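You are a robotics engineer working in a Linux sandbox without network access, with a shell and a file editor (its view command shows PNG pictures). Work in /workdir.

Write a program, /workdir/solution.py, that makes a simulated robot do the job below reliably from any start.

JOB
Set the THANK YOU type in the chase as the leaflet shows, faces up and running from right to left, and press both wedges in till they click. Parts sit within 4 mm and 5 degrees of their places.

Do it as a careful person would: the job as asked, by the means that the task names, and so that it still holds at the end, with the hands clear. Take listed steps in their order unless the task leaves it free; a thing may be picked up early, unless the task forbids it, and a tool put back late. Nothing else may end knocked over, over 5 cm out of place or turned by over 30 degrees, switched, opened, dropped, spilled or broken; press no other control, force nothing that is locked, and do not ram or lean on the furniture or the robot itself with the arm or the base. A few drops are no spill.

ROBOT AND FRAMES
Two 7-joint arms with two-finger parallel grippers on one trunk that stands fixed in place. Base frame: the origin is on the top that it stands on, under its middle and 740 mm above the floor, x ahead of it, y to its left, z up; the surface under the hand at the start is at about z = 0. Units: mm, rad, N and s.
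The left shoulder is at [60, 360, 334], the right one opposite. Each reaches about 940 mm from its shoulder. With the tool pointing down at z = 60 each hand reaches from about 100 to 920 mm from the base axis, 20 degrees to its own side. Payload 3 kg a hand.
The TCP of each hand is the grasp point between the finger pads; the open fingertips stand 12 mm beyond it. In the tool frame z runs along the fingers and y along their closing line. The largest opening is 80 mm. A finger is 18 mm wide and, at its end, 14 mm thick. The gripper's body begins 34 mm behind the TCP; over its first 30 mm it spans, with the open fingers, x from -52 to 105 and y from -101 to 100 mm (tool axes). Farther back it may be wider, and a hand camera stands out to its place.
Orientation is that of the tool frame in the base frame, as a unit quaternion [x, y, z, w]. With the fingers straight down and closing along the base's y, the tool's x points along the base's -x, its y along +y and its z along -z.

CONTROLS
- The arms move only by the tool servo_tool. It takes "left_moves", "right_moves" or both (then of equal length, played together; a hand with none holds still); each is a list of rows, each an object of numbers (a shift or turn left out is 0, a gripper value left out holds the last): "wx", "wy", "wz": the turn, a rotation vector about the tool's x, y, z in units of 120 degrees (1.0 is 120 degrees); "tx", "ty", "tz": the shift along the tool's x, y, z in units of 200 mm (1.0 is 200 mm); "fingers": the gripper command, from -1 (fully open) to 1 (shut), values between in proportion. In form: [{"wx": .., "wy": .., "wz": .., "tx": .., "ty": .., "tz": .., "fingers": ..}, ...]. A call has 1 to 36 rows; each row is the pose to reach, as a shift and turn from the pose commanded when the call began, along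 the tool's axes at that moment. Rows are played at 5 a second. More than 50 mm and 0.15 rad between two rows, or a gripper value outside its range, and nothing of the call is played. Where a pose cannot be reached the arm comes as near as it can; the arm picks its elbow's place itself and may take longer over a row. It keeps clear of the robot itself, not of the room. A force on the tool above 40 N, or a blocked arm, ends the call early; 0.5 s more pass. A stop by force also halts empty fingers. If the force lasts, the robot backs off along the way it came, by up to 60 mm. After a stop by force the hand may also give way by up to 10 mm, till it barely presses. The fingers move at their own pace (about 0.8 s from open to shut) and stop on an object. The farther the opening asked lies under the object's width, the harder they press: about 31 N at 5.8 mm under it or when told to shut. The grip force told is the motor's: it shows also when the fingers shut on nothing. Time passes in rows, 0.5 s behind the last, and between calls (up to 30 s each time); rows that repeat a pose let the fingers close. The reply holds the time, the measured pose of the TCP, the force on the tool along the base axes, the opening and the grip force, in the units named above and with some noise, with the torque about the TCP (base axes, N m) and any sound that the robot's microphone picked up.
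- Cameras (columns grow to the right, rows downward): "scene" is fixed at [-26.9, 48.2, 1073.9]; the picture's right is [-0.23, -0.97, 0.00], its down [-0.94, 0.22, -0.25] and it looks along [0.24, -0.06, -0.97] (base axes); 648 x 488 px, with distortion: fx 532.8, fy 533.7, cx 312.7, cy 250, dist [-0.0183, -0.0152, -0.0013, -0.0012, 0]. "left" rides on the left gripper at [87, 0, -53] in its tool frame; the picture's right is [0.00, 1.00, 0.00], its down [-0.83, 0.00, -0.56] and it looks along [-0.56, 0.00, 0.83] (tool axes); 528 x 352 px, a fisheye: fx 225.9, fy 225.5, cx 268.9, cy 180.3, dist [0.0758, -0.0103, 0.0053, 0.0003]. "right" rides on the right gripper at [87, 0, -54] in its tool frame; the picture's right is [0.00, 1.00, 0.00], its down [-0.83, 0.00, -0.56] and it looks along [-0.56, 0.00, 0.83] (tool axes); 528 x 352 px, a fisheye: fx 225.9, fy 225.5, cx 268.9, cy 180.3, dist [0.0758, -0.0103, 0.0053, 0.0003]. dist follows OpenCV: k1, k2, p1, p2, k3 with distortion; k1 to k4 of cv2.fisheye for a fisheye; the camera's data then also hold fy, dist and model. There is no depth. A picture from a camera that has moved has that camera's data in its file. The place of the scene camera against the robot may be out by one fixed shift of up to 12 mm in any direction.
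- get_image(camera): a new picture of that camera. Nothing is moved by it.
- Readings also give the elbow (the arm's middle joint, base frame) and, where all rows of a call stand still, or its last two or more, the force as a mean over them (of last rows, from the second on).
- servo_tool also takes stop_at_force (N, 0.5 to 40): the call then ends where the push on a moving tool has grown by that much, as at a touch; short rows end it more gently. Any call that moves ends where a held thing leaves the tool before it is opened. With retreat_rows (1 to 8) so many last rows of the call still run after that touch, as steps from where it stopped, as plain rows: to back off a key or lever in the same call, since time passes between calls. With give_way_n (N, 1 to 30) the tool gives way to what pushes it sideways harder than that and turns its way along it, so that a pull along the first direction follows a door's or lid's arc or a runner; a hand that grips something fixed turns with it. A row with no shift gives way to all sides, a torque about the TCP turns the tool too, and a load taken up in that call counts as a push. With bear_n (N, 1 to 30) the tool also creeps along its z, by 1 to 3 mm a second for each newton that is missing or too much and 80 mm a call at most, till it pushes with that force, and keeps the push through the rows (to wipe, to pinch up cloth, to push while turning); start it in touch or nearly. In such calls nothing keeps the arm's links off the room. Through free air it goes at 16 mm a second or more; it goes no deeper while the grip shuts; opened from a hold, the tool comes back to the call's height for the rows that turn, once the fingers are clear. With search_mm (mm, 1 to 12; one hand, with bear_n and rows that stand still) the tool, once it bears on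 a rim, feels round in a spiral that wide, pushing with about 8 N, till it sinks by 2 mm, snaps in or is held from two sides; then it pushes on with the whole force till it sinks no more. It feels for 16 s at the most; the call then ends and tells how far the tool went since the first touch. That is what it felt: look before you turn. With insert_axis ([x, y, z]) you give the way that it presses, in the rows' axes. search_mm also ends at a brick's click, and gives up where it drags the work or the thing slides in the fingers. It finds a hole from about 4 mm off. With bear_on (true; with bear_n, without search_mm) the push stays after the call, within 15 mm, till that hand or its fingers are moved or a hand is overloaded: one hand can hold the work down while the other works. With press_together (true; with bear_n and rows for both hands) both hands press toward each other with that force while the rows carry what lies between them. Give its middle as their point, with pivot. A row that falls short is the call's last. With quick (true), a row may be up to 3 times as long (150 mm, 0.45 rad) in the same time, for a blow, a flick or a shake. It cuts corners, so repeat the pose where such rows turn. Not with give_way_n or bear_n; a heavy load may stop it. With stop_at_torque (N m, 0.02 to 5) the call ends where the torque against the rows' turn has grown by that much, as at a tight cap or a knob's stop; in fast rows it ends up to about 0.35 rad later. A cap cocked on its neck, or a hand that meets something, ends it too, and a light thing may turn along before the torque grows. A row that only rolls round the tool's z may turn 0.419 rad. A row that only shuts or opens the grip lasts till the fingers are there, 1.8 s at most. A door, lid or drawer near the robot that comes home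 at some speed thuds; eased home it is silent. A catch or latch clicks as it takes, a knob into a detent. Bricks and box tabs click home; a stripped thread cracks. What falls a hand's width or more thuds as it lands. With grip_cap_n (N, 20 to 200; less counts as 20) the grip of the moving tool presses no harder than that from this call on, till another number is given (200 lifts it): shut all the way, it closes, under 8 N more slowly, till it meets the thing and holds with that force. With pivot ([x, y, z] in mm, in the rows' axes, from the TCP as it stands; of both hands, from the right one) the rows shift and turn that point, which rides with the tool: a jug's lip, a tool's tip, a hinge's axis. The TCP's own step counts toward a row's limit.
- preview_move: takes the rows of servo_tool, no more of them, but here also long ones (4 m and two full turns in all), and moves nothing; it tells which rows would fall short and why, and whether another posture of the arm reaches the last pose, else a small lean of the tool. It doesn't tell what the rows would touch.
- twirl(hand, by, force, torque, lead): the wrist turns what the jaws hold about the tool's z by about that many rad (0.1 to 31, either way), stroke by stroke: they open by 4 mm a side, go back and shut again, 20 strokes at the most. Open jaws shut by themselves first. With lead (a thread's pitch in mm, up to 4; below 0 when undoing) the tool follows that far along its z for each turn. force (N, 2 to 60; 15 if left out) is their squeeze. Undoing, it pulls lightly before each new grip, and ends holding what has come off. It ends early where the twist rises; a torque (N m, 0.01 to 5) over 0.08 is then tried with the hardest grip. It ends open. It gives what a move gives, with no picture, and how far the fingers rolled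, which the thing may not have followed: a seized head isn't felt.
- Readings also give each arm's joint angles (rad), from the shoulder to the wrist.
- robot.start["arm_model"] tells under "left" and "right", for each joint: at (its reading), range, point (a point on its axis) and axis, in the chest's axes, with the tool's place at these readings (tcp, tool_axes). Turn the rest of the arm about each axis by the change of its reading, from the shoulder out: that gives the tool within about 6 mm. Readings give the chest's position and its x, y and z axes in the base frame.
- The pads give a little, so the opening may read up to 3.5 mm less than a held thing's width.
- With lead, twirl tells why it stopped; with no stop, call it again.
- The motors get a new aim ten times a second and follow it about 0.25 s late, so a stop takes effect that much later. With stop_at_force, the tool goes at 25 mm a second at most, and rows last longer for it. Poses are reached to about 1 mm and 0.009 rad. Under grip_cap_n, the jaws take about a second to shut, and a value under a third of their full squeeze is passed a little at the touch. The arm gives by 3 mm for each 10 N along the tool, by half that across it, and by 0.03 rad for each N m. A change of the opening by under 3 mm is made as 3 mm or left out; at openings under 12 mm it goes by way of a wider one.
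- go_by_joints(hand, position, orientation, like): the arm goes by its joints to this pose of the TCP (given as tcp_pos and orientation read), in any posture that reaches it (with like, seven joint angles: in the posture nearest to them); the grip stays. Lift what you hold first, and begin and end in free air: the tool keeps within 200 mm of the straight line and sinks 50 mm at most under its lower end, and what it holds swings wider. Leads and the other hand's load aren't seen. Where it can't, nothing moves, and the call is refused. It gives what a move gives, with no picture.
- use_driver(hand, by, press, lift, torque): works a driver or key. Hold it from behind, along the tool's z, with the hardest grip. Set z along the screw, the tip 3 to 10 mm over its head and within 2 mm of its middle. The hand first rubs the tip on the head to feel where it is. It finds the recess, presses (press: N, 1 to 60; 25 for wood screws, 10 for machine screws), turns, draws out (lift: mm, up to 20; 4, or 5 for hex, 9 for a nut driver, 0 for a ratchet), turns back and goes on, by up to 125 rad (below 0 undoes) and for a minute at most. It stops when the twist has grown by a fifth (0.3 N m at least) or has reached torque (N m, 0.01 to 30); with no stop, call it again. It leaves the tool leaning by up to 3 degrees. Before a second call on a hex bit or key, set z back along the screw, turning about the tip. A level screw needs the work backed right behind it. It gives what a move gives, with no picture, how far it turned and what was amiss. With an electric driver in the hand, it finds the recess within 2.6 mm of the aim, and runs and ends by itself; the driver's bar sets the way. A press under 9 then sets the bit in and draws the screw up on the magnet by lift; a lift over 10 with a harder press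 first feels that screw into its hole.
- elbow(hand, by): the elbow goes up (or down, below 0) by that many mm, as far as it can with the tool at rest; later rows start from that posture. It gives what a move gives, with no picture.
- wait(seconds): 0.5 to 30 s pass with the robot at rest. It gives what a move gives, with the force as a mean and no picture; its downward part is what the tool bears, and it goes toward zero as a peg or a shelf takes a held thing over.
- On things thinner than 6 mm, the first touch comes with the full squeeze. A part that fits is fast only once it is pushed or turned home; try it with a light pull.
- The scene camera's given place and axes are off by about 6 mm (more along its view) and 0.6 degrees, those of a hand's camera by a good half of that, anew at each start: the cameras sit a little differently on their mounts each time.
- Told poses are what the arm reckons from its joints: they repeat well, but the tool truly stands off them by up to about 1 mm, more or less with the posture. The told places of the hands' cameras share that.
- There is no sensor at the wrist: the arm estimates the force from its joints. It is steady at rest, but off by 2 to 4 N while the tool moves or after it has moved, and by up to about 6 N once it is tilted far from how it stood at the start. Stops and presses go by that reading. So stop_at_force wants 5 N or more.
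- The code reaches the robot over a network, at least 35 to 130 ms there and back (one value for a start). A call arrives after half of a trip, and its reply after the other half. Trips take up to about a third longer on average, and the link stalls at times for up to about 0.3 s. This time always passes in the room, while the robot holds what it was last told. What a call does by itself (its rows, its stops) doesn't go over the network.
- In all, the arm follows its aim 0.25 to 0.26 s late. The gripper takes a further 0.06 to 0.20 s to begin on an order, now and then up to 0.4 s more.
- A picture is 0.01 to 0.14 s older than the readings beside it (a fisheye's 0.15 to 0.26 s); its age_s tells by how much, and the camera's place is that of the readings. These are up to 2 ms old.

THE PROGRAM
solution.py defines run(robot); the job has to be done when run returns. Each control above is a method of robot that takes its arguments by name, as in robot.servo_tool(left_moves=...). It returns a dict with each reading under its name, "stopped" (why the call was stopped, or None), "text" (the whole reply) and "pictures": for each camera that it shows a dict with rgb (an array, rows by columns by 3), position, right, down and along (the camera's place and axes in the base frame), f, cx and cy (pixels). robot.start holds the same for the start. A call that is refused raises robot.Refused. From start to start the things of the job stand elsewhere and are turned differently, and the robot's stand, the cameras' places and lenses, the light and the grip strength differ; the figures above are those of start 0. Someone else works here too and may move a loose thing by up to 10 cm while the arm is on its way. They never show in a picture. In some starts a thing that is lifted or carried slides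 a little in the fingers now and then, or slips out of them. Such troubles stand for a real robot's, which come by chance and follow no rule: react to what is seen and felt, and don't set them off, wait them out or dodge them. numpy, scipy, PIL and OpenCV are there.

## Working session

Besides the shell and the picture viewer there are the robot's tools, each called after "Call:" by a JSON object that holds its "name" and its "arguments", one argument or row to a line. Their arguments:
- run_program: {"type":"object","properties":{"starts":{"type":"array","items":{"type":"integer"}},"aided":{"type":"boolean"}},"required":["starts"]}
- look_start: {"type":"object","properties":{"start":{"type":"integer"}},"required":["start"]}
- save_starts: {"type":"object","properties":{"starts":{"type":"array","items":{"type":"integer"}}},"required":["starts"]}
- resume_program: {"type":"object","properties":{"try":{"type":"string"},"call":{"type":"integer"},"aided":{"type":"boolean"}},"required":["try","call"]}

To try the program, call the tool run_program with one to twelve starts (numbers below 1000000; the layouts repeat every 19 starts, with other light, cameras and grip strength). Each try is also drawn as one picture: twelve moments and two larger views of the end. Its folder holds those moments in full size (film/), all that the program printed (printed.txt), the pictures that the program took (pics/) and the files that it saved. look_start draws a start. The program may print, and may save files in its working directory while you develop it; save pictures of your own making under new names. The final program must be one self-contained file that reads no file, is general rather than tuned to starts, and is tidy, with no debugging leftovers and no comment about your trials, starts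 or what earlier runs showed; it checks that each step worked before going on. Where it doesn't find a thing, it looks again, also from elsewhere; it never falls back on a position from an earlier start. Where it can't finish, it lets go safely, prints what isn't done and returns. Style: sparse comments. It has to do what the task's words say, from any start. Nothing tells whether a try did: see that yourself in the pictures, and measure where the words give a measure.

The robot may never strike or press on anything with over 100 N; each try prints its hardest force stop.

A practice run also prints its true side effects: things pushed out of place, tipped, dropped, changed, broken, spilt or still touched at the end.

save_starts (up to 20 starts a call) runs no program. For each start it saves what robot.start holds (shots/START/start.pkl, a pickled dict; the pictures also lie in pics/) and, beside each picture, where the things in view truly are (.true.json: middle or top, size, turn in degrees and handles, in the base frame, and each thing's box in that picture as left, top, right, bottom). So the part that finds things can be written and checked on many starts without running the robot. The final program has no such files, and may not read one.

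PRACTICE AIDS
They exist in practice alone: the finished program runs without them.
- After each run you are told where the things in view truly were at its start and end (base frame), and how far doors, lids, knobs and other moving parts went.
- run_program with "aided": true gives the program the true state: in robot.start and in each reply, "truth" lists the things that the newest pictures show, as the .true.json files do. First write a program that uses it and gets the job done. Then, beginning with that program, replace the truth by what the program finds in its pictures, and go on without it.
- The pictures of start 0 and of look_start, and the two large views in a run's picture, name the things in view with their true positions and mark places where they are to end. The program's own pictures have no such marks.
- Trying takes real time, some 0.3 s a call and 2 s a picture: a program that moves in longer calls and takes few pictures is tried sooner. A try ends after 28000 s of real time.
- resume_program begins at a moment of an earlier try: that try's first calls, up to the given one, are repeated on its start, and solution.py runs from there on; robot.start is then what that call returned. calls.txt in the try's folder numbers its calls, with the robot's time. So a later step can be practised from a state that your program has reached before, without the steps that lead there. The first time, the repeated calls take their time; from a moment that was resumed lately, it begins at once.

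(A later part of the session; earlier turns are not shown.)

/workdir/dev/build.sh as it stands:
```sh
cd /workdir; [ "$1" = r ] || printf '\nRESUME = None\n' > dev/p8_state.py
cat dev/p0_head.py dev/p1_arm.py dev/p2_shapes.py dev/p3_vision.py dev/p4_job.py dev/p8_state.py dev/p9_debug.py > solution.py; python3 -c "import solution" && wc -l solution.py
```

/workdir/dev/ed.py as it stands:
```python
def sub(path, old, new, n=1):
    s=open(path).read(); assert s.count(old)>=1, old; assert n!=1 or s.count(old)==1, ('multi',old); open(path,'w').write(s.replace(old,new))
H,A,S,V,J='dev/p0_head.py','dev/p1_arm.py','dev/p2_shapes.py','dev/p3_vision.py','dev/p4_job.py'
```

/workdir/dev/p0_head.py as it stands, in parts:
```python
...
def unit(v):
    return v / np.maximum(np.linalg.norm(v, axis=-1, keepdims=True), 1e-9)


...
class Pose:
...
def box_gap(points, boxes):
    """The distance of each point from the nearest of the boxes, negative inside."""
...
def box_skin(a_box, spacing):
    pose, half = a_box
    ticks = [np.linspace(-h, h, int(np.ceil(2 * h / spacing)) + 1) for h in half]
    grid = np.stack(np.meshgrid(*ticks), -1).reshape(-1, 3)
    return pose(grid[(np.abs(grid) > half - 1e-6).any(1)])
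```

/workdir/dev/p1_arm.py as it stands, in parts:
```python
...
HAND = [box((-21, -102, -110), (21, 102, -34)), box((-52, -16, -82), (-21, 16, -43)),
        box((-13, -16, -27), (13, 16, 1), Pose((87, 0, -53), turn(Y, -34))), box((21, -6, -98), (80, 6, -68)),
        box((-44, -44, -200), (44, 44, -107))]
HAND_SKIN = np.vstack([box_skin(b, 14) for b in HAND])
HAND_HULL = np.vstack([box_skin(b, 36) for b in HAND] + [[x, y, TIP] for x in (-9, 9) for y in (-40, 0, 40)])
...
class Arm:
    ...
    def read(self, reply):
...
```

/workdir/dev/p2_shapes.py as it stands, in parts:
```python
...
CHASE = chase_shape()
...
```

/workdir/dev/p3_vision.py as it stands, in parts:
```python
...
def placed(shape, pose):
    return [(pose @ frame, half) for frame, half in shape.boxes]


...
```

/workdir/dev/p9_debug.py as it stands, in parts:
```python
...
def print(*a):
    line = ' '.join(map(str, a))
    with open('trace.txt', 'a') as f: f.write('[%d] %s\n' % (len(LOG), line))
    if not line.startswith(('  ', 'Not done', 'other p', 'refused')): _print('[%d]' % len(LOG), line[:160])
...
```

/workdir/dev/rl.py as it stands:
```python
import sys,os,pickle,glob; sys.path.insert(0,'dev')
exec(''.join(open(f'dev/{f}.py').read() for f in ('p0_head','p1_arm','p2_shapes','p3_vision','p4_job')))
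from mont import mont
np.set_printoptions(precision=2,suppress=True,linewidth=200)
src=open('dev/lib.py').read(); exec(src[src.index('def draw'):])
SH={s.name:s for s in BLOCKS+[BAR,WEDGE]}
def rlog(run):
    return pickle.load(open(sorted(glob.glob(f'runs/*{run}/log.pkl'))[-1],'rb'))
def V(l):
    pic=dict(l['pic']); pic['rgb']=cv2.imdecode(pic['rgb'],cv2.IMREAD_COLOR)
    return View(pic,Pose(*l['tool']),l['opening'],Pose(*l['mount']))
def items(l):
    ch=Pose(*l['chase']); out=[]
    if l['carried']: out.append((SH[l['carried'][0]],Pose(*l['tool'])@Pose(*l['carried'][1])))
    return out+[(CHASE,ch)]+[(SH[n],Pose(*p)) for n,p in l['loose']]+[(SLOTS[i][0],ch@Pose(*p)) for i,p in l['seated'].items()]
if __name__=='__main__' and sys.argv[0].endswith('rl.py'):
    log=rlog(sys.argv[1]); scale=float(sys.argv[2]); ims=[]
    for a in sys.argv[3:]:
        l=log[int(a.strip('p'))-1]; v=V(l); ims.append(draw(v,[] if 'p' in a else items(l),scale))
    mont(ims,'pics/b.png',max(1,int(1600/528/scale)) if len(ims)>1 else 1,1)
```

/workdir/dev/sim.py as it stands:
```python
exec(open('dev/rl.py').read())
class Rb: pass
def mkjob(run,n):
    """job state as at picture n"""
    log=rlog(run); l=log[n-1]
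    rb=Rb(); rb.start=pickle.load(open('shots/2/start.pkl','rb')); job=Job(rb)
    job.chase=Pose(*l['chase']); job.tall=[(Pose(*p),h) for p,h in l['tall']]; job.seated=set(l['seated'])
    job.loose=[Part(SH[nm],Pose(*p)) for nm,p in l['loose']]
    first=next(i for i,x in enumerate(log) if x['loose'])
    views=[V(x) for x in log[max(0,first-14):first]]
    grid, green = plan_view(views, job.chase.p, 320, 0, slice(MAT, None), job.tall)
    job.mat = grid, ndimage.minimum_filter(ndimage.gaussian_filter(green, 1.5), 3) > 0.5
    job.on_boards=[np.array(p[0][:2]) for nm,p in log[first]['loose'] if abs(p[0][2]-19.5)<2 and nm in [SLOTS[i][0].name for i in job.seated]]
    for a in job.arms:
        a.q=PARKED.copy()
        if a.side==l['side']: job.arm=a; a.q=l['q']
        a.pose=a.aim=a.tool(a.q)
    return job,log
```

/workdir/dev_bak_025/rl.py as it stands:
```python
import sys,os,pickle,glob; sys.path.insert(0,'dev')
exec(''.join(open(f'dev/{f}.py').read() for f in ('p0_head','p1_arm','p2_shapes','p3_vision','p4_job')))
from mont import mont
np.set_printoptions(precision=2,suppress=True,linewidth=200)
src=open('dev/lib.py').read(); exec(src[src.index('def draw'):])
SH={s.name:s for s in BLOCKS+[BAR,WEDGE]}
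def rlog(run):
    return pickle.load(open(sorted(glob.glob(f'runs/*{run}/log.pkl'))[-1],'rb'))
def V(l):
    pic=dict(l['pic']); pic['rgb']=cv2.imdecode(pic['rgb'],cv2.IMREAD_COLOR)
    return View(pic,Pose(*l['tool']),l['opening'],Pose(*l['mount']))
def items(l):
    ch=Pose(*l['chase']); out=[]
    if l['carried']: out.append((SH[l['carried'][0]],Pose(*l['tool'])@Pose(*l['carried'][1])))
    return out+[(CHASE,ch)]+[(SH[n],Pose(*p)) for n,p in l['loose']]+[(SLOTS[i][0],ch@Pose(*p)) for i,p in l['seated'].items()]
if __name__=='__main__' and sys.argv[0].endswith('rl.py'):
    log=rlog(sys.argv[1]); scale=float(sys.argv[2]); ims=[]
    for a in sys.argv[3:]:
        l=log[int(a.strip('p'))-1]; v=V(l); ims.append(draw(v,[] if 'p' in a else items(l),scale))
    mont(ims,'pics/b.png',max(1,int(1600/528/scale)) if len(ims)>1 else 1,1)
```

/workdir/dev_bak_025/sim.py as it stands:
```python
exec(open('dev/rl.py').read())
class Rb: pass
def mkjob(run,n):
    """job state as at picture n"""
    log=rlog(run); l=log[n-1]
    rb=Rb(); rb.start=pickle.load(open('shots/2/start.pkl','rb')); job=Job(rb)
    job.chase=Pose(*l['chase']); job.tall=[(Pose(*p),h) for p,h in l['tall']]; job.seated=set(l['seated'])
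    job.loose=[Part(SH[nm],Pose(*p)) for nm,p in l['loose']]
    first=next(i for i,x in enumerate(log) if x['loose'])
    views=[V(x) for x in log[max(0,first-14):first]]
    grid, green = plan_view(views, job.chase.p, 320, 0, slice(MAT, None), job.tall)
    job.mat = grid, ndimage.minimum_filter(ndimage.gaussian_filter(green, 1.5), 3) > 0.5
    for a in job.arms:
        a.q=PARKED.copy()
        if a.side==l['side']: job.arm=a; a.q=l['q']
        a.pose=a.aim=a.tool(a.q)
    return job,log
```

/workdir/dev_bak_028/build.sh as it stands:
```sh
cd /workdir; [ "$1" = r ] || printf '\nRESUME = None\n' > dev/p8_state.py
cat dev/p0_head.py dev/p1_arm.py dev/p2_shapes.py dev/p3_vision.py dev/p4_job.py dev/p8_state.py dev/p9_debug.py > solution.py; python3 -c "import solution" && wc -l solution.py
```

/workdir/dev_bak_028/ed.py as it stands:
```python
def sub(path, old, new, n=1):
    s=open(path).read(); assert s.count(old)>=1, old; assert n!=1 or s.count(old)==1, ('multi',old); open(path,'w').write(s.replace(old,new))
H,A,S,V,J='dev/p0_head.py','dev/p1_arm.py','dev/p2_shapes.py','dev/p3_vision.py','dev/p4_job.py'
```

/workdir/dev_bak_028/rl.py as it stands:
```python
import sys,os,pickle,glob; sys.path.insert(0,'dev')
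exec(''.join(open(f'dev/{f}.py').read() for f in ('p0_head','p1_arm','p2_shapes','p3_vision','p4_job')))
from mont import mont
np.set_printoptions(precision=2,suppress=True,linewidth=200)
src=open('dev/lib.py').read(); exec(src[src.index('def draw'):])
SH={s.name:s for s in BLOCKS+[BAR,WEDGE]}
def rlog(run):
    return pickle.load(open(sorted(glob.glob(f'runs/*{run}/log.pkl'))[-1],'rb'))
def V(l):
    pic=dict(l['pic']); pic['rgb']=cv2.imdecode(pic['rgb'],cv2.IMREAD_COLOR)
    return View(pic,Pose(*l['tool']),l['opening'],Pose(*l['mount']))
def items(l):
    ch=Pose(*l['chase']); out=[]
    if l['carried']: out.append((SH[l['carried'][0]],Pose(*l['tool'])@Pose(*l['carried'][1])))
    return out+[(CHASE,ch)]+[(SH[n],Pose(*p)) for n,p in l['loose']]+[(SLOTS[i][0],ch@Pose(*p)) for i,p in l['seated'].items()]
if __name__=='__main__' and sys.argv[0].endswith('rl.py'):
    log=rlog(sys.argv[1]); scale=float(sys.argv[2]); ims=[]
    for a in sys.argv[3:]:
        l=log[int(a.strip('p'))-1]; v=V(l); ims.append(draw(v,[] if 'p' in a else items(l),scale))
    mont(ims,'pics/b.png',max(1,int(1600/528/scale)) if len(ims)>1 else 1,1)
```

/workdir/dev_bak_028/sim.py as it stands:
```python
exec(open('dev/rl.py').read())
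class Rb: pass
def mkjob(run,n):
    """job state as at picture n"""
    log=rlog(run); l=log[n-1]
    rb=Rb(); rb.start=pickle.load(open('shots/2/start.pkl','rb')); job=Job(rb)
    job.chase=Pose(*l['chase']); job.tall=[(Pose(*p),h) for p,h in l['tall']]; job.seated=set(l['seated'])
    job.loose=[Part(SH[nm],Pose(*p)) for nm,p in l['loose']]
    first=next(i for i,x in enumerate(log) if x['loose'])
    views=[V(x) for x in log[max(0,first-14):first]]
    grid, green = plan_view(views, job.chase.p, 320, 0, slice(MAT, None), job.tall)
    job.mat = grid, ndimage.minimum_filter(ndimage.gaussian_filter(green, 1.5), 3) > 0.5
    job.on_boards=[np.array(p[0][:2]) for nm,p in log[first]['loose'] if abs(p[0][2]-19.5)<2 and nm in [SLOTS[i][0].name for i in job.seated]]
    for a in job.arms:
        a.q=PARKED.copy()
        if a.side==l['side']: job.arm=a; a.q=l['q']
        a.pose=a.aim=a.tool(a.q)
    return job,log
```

View /workdir/pics/b.png

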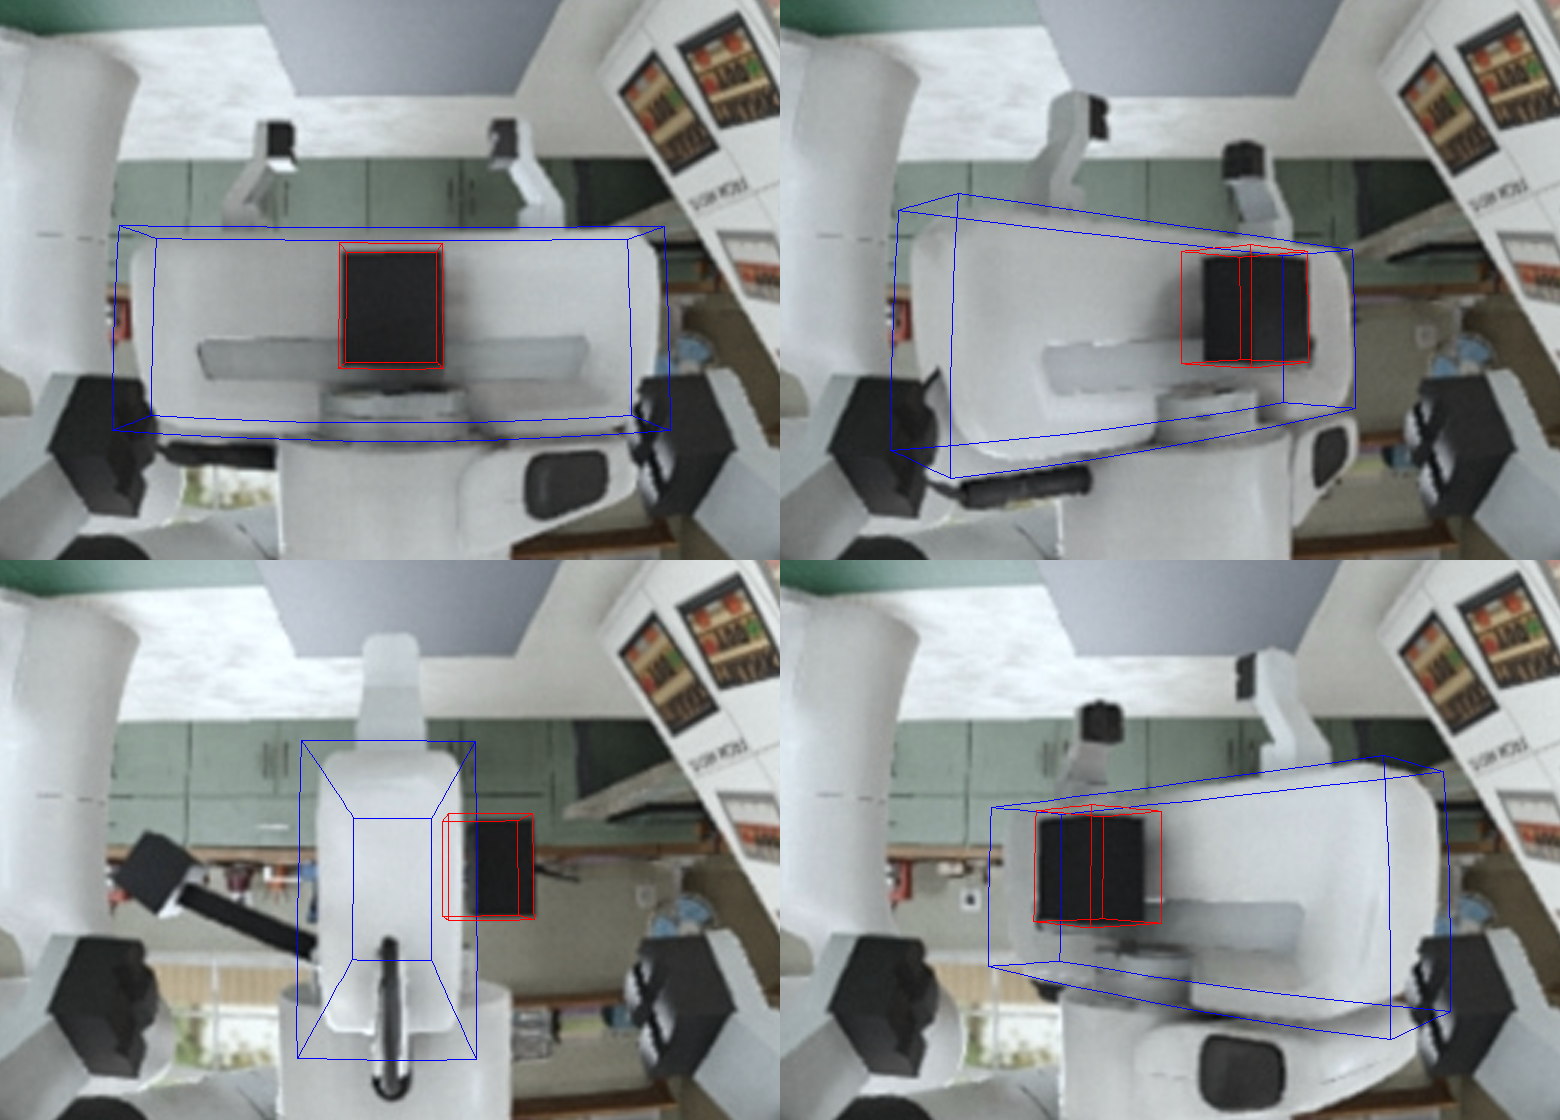

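```bash
cd /workdir; cat > dev/t34.py <<'E'
exec(open('dev/sim.py').read())
job,log=mkjob('028_start23',98)
z, y = unit(np.array([-0.54, -0.55, -0.64])), unit(np.array([-0.71, 0.7, 0])); z = unit(z - (z @ y) * y)
R=np.array([np.cross(y, z), y, z]).T
pts=np.vstack([box_skin(b,500) for b in HAND[:2]])
h=ConvexHull(pts); w=np.random.default_rng(0).dirichlet([.5]*3,1500)
skin=np.vstack([w@pts[s] for s in h.simplices])
for p in ((192.7,-156.7,21.7),(191.2,-157,19.5),(190.5,-158.5,17)):
    T=Pose(p,R); B=placed(CHASE,job.chase)
    g=box_gap(T(skin),B); g2=box_gap(T(np.vstack([box_skin(b,2) for b in HAND[:2]])),B)
    print(p,'hull',g.min(),skin[g.argmin()],'boxes',g2.min(), 'sparse', box_gap(T(HAND_SKIN),B).min())
print(job.chase.p)
E
python3 dev/t34.py
```

```text
(192.7, -156.7, 21.7) hull -4.110459874552163 [-42.23 -43.1  -40.2 ] boxes 0.25483361550877137 sparse 1.6360993302654574
(191.2, -157, 19.5) hull -5.2683665487186495 [-40.41 -48.03 -39.63] boxes 0.41973611586307413 sparse 3.1384948057423525
(190.5, -158.5, 17) hull -6.797404330828076 [-38.93 -52.26 -39.37] boxes -0.7511108762557388 sparse 2.072066733448544
[339.95 -70.7    0.  ]
```

```bash
cd /workdir; cat > dev/e2.py <<'E'
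import sys; sys.path.insert(0,'dev')
from ed import *
sub(A,"HAND_SKIN = np.vstack([box_skin(b, 14) for b in HAND])","HAND_SKIN = np.vstack([box_skin((pose, half + 1.2), 12 if half.max() > 30 else 5) for pose, half in HAND])")
E
python3 dev/e2.py; sh dev/build.sh; cat dev/t21.py; tail -5 dev/t21.out; nproc
```

```text
1752 solution.py
exec(open('dev/sim.py').read())
job,log=mkjob('025_start33',141)
rng=np.random.default_rng(int(sys.argv[1])); other=[]
for trial in range(int(sys.argv[2])):
    sh=[WEDGE,WEDGE,BLOCKS[5],BAR][trial%4]
    st=[UPRIGHT,SIDEWAYS,SIDEWAYS.T,ENDWISE,ENDWISE.T,turn(X,180)][rng.integers(6)] if sh is not BAR else [UPRIGHT,ENDWISE][rng.integers(2)]
    while True:
        R=turn(Z,rng.uniform(0,360))@st; p=np.array([rng.uniform(90,480),rng.uniform(-520,150),rest_height(sh,R)])
        sk=Pose(p,R)(box_skin(sh.boxes[0],10))
        job.loose=list(other)
        if box_gap(sk,job.boxes()+POST).min()>8 and min(np.linalg.norm((sk-a.shoulder)[:,:2],axis=1).min() for a in job.arms)>115 and box_gap(sk,job.tall).min()>10: break
    part=Part(sh,Pose(p,R)); job.rests=[]; job.seated=set(range(12 if sh is WEDGE else 11 if sh is BAR else 10)); out=[]; t=time.time()
    for k in range(7):
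        job.loose=other+[part]; boxes=job.boxes(part); up=not turns_needed(sh,underside(part.pose.R))
        out.append('(%d,%d)t%d'%(*part.pose.p[:2],turns_needed(sh,underside(part.pose.R))))
        if sh is BAR and not up and job.plan_rolling(part,boxes)[1]: out.append('ROLL'); break
        cost,setting=job.plan_setting(part,boxes,setting_holds(sh)) if up else (14,None)
        if setting: out.append('SET %.1f'%cost); break
        c,m=job.plan_moving(part,22)
        if not m: out.append('STUCK'); break
        job.arm=m[0]; job.rests.append(m[3]@m[1]); part=Part(sh,m[3]); out.append('%s%.1f'%(m[0].side[0],c))
    print(sh.name,' '.join(out),'%.0fs'%(time.time()-t),flush=True)
bar (334,-388)t0 SET 0.8 0s
wedge (173,1)t2 r4.1 (382,181)t1 l3.9 (406,76)t0 SET 1.0 16s
wedge (158,-194)t1 l4.4 (406,76)t0 SET 0.0 3s
flower (284,-495)t1 r4.1 (406,76)t0 SET 1.6 1s
bar (137,127)t0 SET 5.6 2s
2
```

```bash
cd /workdir; (OMP_NUM_THREADS=1 timeout 540 python3 dev/t21.py 1 60 > /tmp/a.out &) ; OMP_NUM_THREADS=1 timeout 540 python3 dev/t21.py 2 60 > /tmp/b.out; sleep 15; wc -l /tmp/a.out /tmp/b.out; grep -hv "SET\|ROLL" /tmp/a.out /tmp/b.out; awk 'NF>8' /tmp/a.out /tmp/b.out
```

```text
  45 /tmp/a.out
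  51 /tmp/b.out
  96 total
wedge (192,-17)t1 l5.9 (161,-168)t1 r4.2 (261,77)t0 SET 1.2 10s
wedge (279,137)t1 l5.9 (161,-168)t1 r4.2 (261,77)t0 SET 1.2 32s
wedge (105,-165)t1 l6.4 (161,-168)t1 r4.2 (261,77)t0 SET 1.2 15s
wedge (114,-90)t1 l6.7 (357,50)t1 l5.2 (406,76)t0 SET 1.0 34s
wedge (274,-336)t1 l6.3 (406,76)t1 r3.7 (334,188)t0 SET 1.9 16s
flower (370,39)t2 l4.5 (261,44)t1 l4.3 (382,181)t0 SET 0.3 16s
wedge (114,33)t1 r7.9 (357,50)t1 r3.9 (334,188)t0 SET 1.9 10s
flower (244,-516)t1 r5.9 (357,50)t1 r3.3 (261,77)t0 SET 1.0 8s
wedge (428,-96)t1 r6.2 (382,181)t1 r3.6 (261,77)t0 SET 1.2 15s
wedge (120,-192)t1 l6.9 (357,50)t1 r4.4 (261,77)t0 SET 1.2 24s
wedge (141,-180)t1 l6.0 (357,50)t1 r4.4 (261,77)t0 SET 1.2 20s
flower (420,-436)t1 r4.2 (382,181)t1 l3.7 (406,76)t0 SET 1.0 5s
flower (208,149)t1 r4.5 (382,181)t1 r5.1 (382,181)t0 SET 0.8 4s
wedge (425,-29)t1 l6.7 (161,-168)t1 r4.2 (261,77)t0 SET 1.2 41s
wedge (461,-416)t1 r5.9 (357,50)t1 r3.1 (334,188)t0 SET 1.9 11s
wedge (146,-39)t1 r6.0 (382,181)t1 r4.1 (261,77)t0 SET 1.2 19s
flower (419,108)t2 r3.2 (261,77)t1 r4.8 (382,181)t0 SET 0.8 31s
wedge (128,-23)t1 r7.1 (357,50)t1 r5.6 (261,77)t0 SET 1.2 24s
wedge (326,-497)t1 r4.8 (357,50)t1 l4.2 (261,44)t0 SET 0.2 18s
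wedge (134,-207)t1 l5.7 (357,50)t1 l5.6 (382,181)t0 SET 0.2 20s
wedge (407,-458)t2 r3.3 (382,181)t1 r3.8 (261,77)t0 SET 1.2 11s
flower (336,128)t2 l4.2 (261,77)t1 r3.8 (382,181)t0 SET 0.8 10s
wedge (321,57)t2 r2.8 (334,188)t1 r3.1 (261,77)t0 SET 1.2 16s
flower (415,-261)t1 l6.6 (357,50)t1 l3.5 (406,76)t0 SET 1.0 38s
wedge (112,137)t1 r6.6 (382,181)t1 r4.6 (261,77)t0 SET 1.2 7s
wedge (428,11)t2 r4.1 (382,181)t1 r3.8 (261,77)t0 SET 1.2 12s
wedge (123,-205)t2 l6.6 (357,50)t2 l3.8 (357,50)t1 l3.9 (406,76)t0 SET 0.0 24s
flower (360,77)t2 l3.9 (261,44)t1 l4.1 (261,44)t0 SET 0.2 23s
wedge (149,-172)t2 r5.0 (334,188)t1 r3.1 (261,77)t0 SET 1.2 34s
flower (413,125)t1 l5.0 (406,76)t1 r3.7 (382,181)t0 SET 0.8 8s
wedge (368,-360)t1 l6.7 (357,50)t1 r4.4 (261,77)t0 SET 1.2 22s
wedge (380,-491)t2 r2.8 (334,188)t1 r3.1 (261,77)t0 SET 1.2 17s
wedge (160,15)t2 l3.8 (357,50)t1 l5.1 (406,76)t0 SET 1.0 16s
wedge (200,131)t1 r4.6 (382,181)t1 l3.8 (406,76)t0 SET 0.0 4s
wedge (268,-334)t2 r3.2 (334,188)t1 r3.1 (261,77)t0 SET 1.2 21s
wedge (109,-170)t1 l6.7 (406,76)t1 l5.1 (357,50)t1 r4.4 (261,77)t0 SET 1.2 49s
wedge (261,-371)t1 l6.2 (357,50)t1 l3.6 (261,44)t0 SET 0.2 22s
flower (458,-446)t1 r5.4 (382,181)t1 r5.1 (382,181)t0 SET 0.8 4s
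wedge (131,-210)t2 r6.5 (334,188)t1 r3.1 (261,77)t0 SET 1.2 12s
wedge (302,-312)t1 l4.7 (357,50)t1 l3.6 (261,44)t0 SET 0.1 28s
flower (407,94)t2 l4.0 (261,44)t1 l4.1 (261,44)t0 SET 0.2 12s
```

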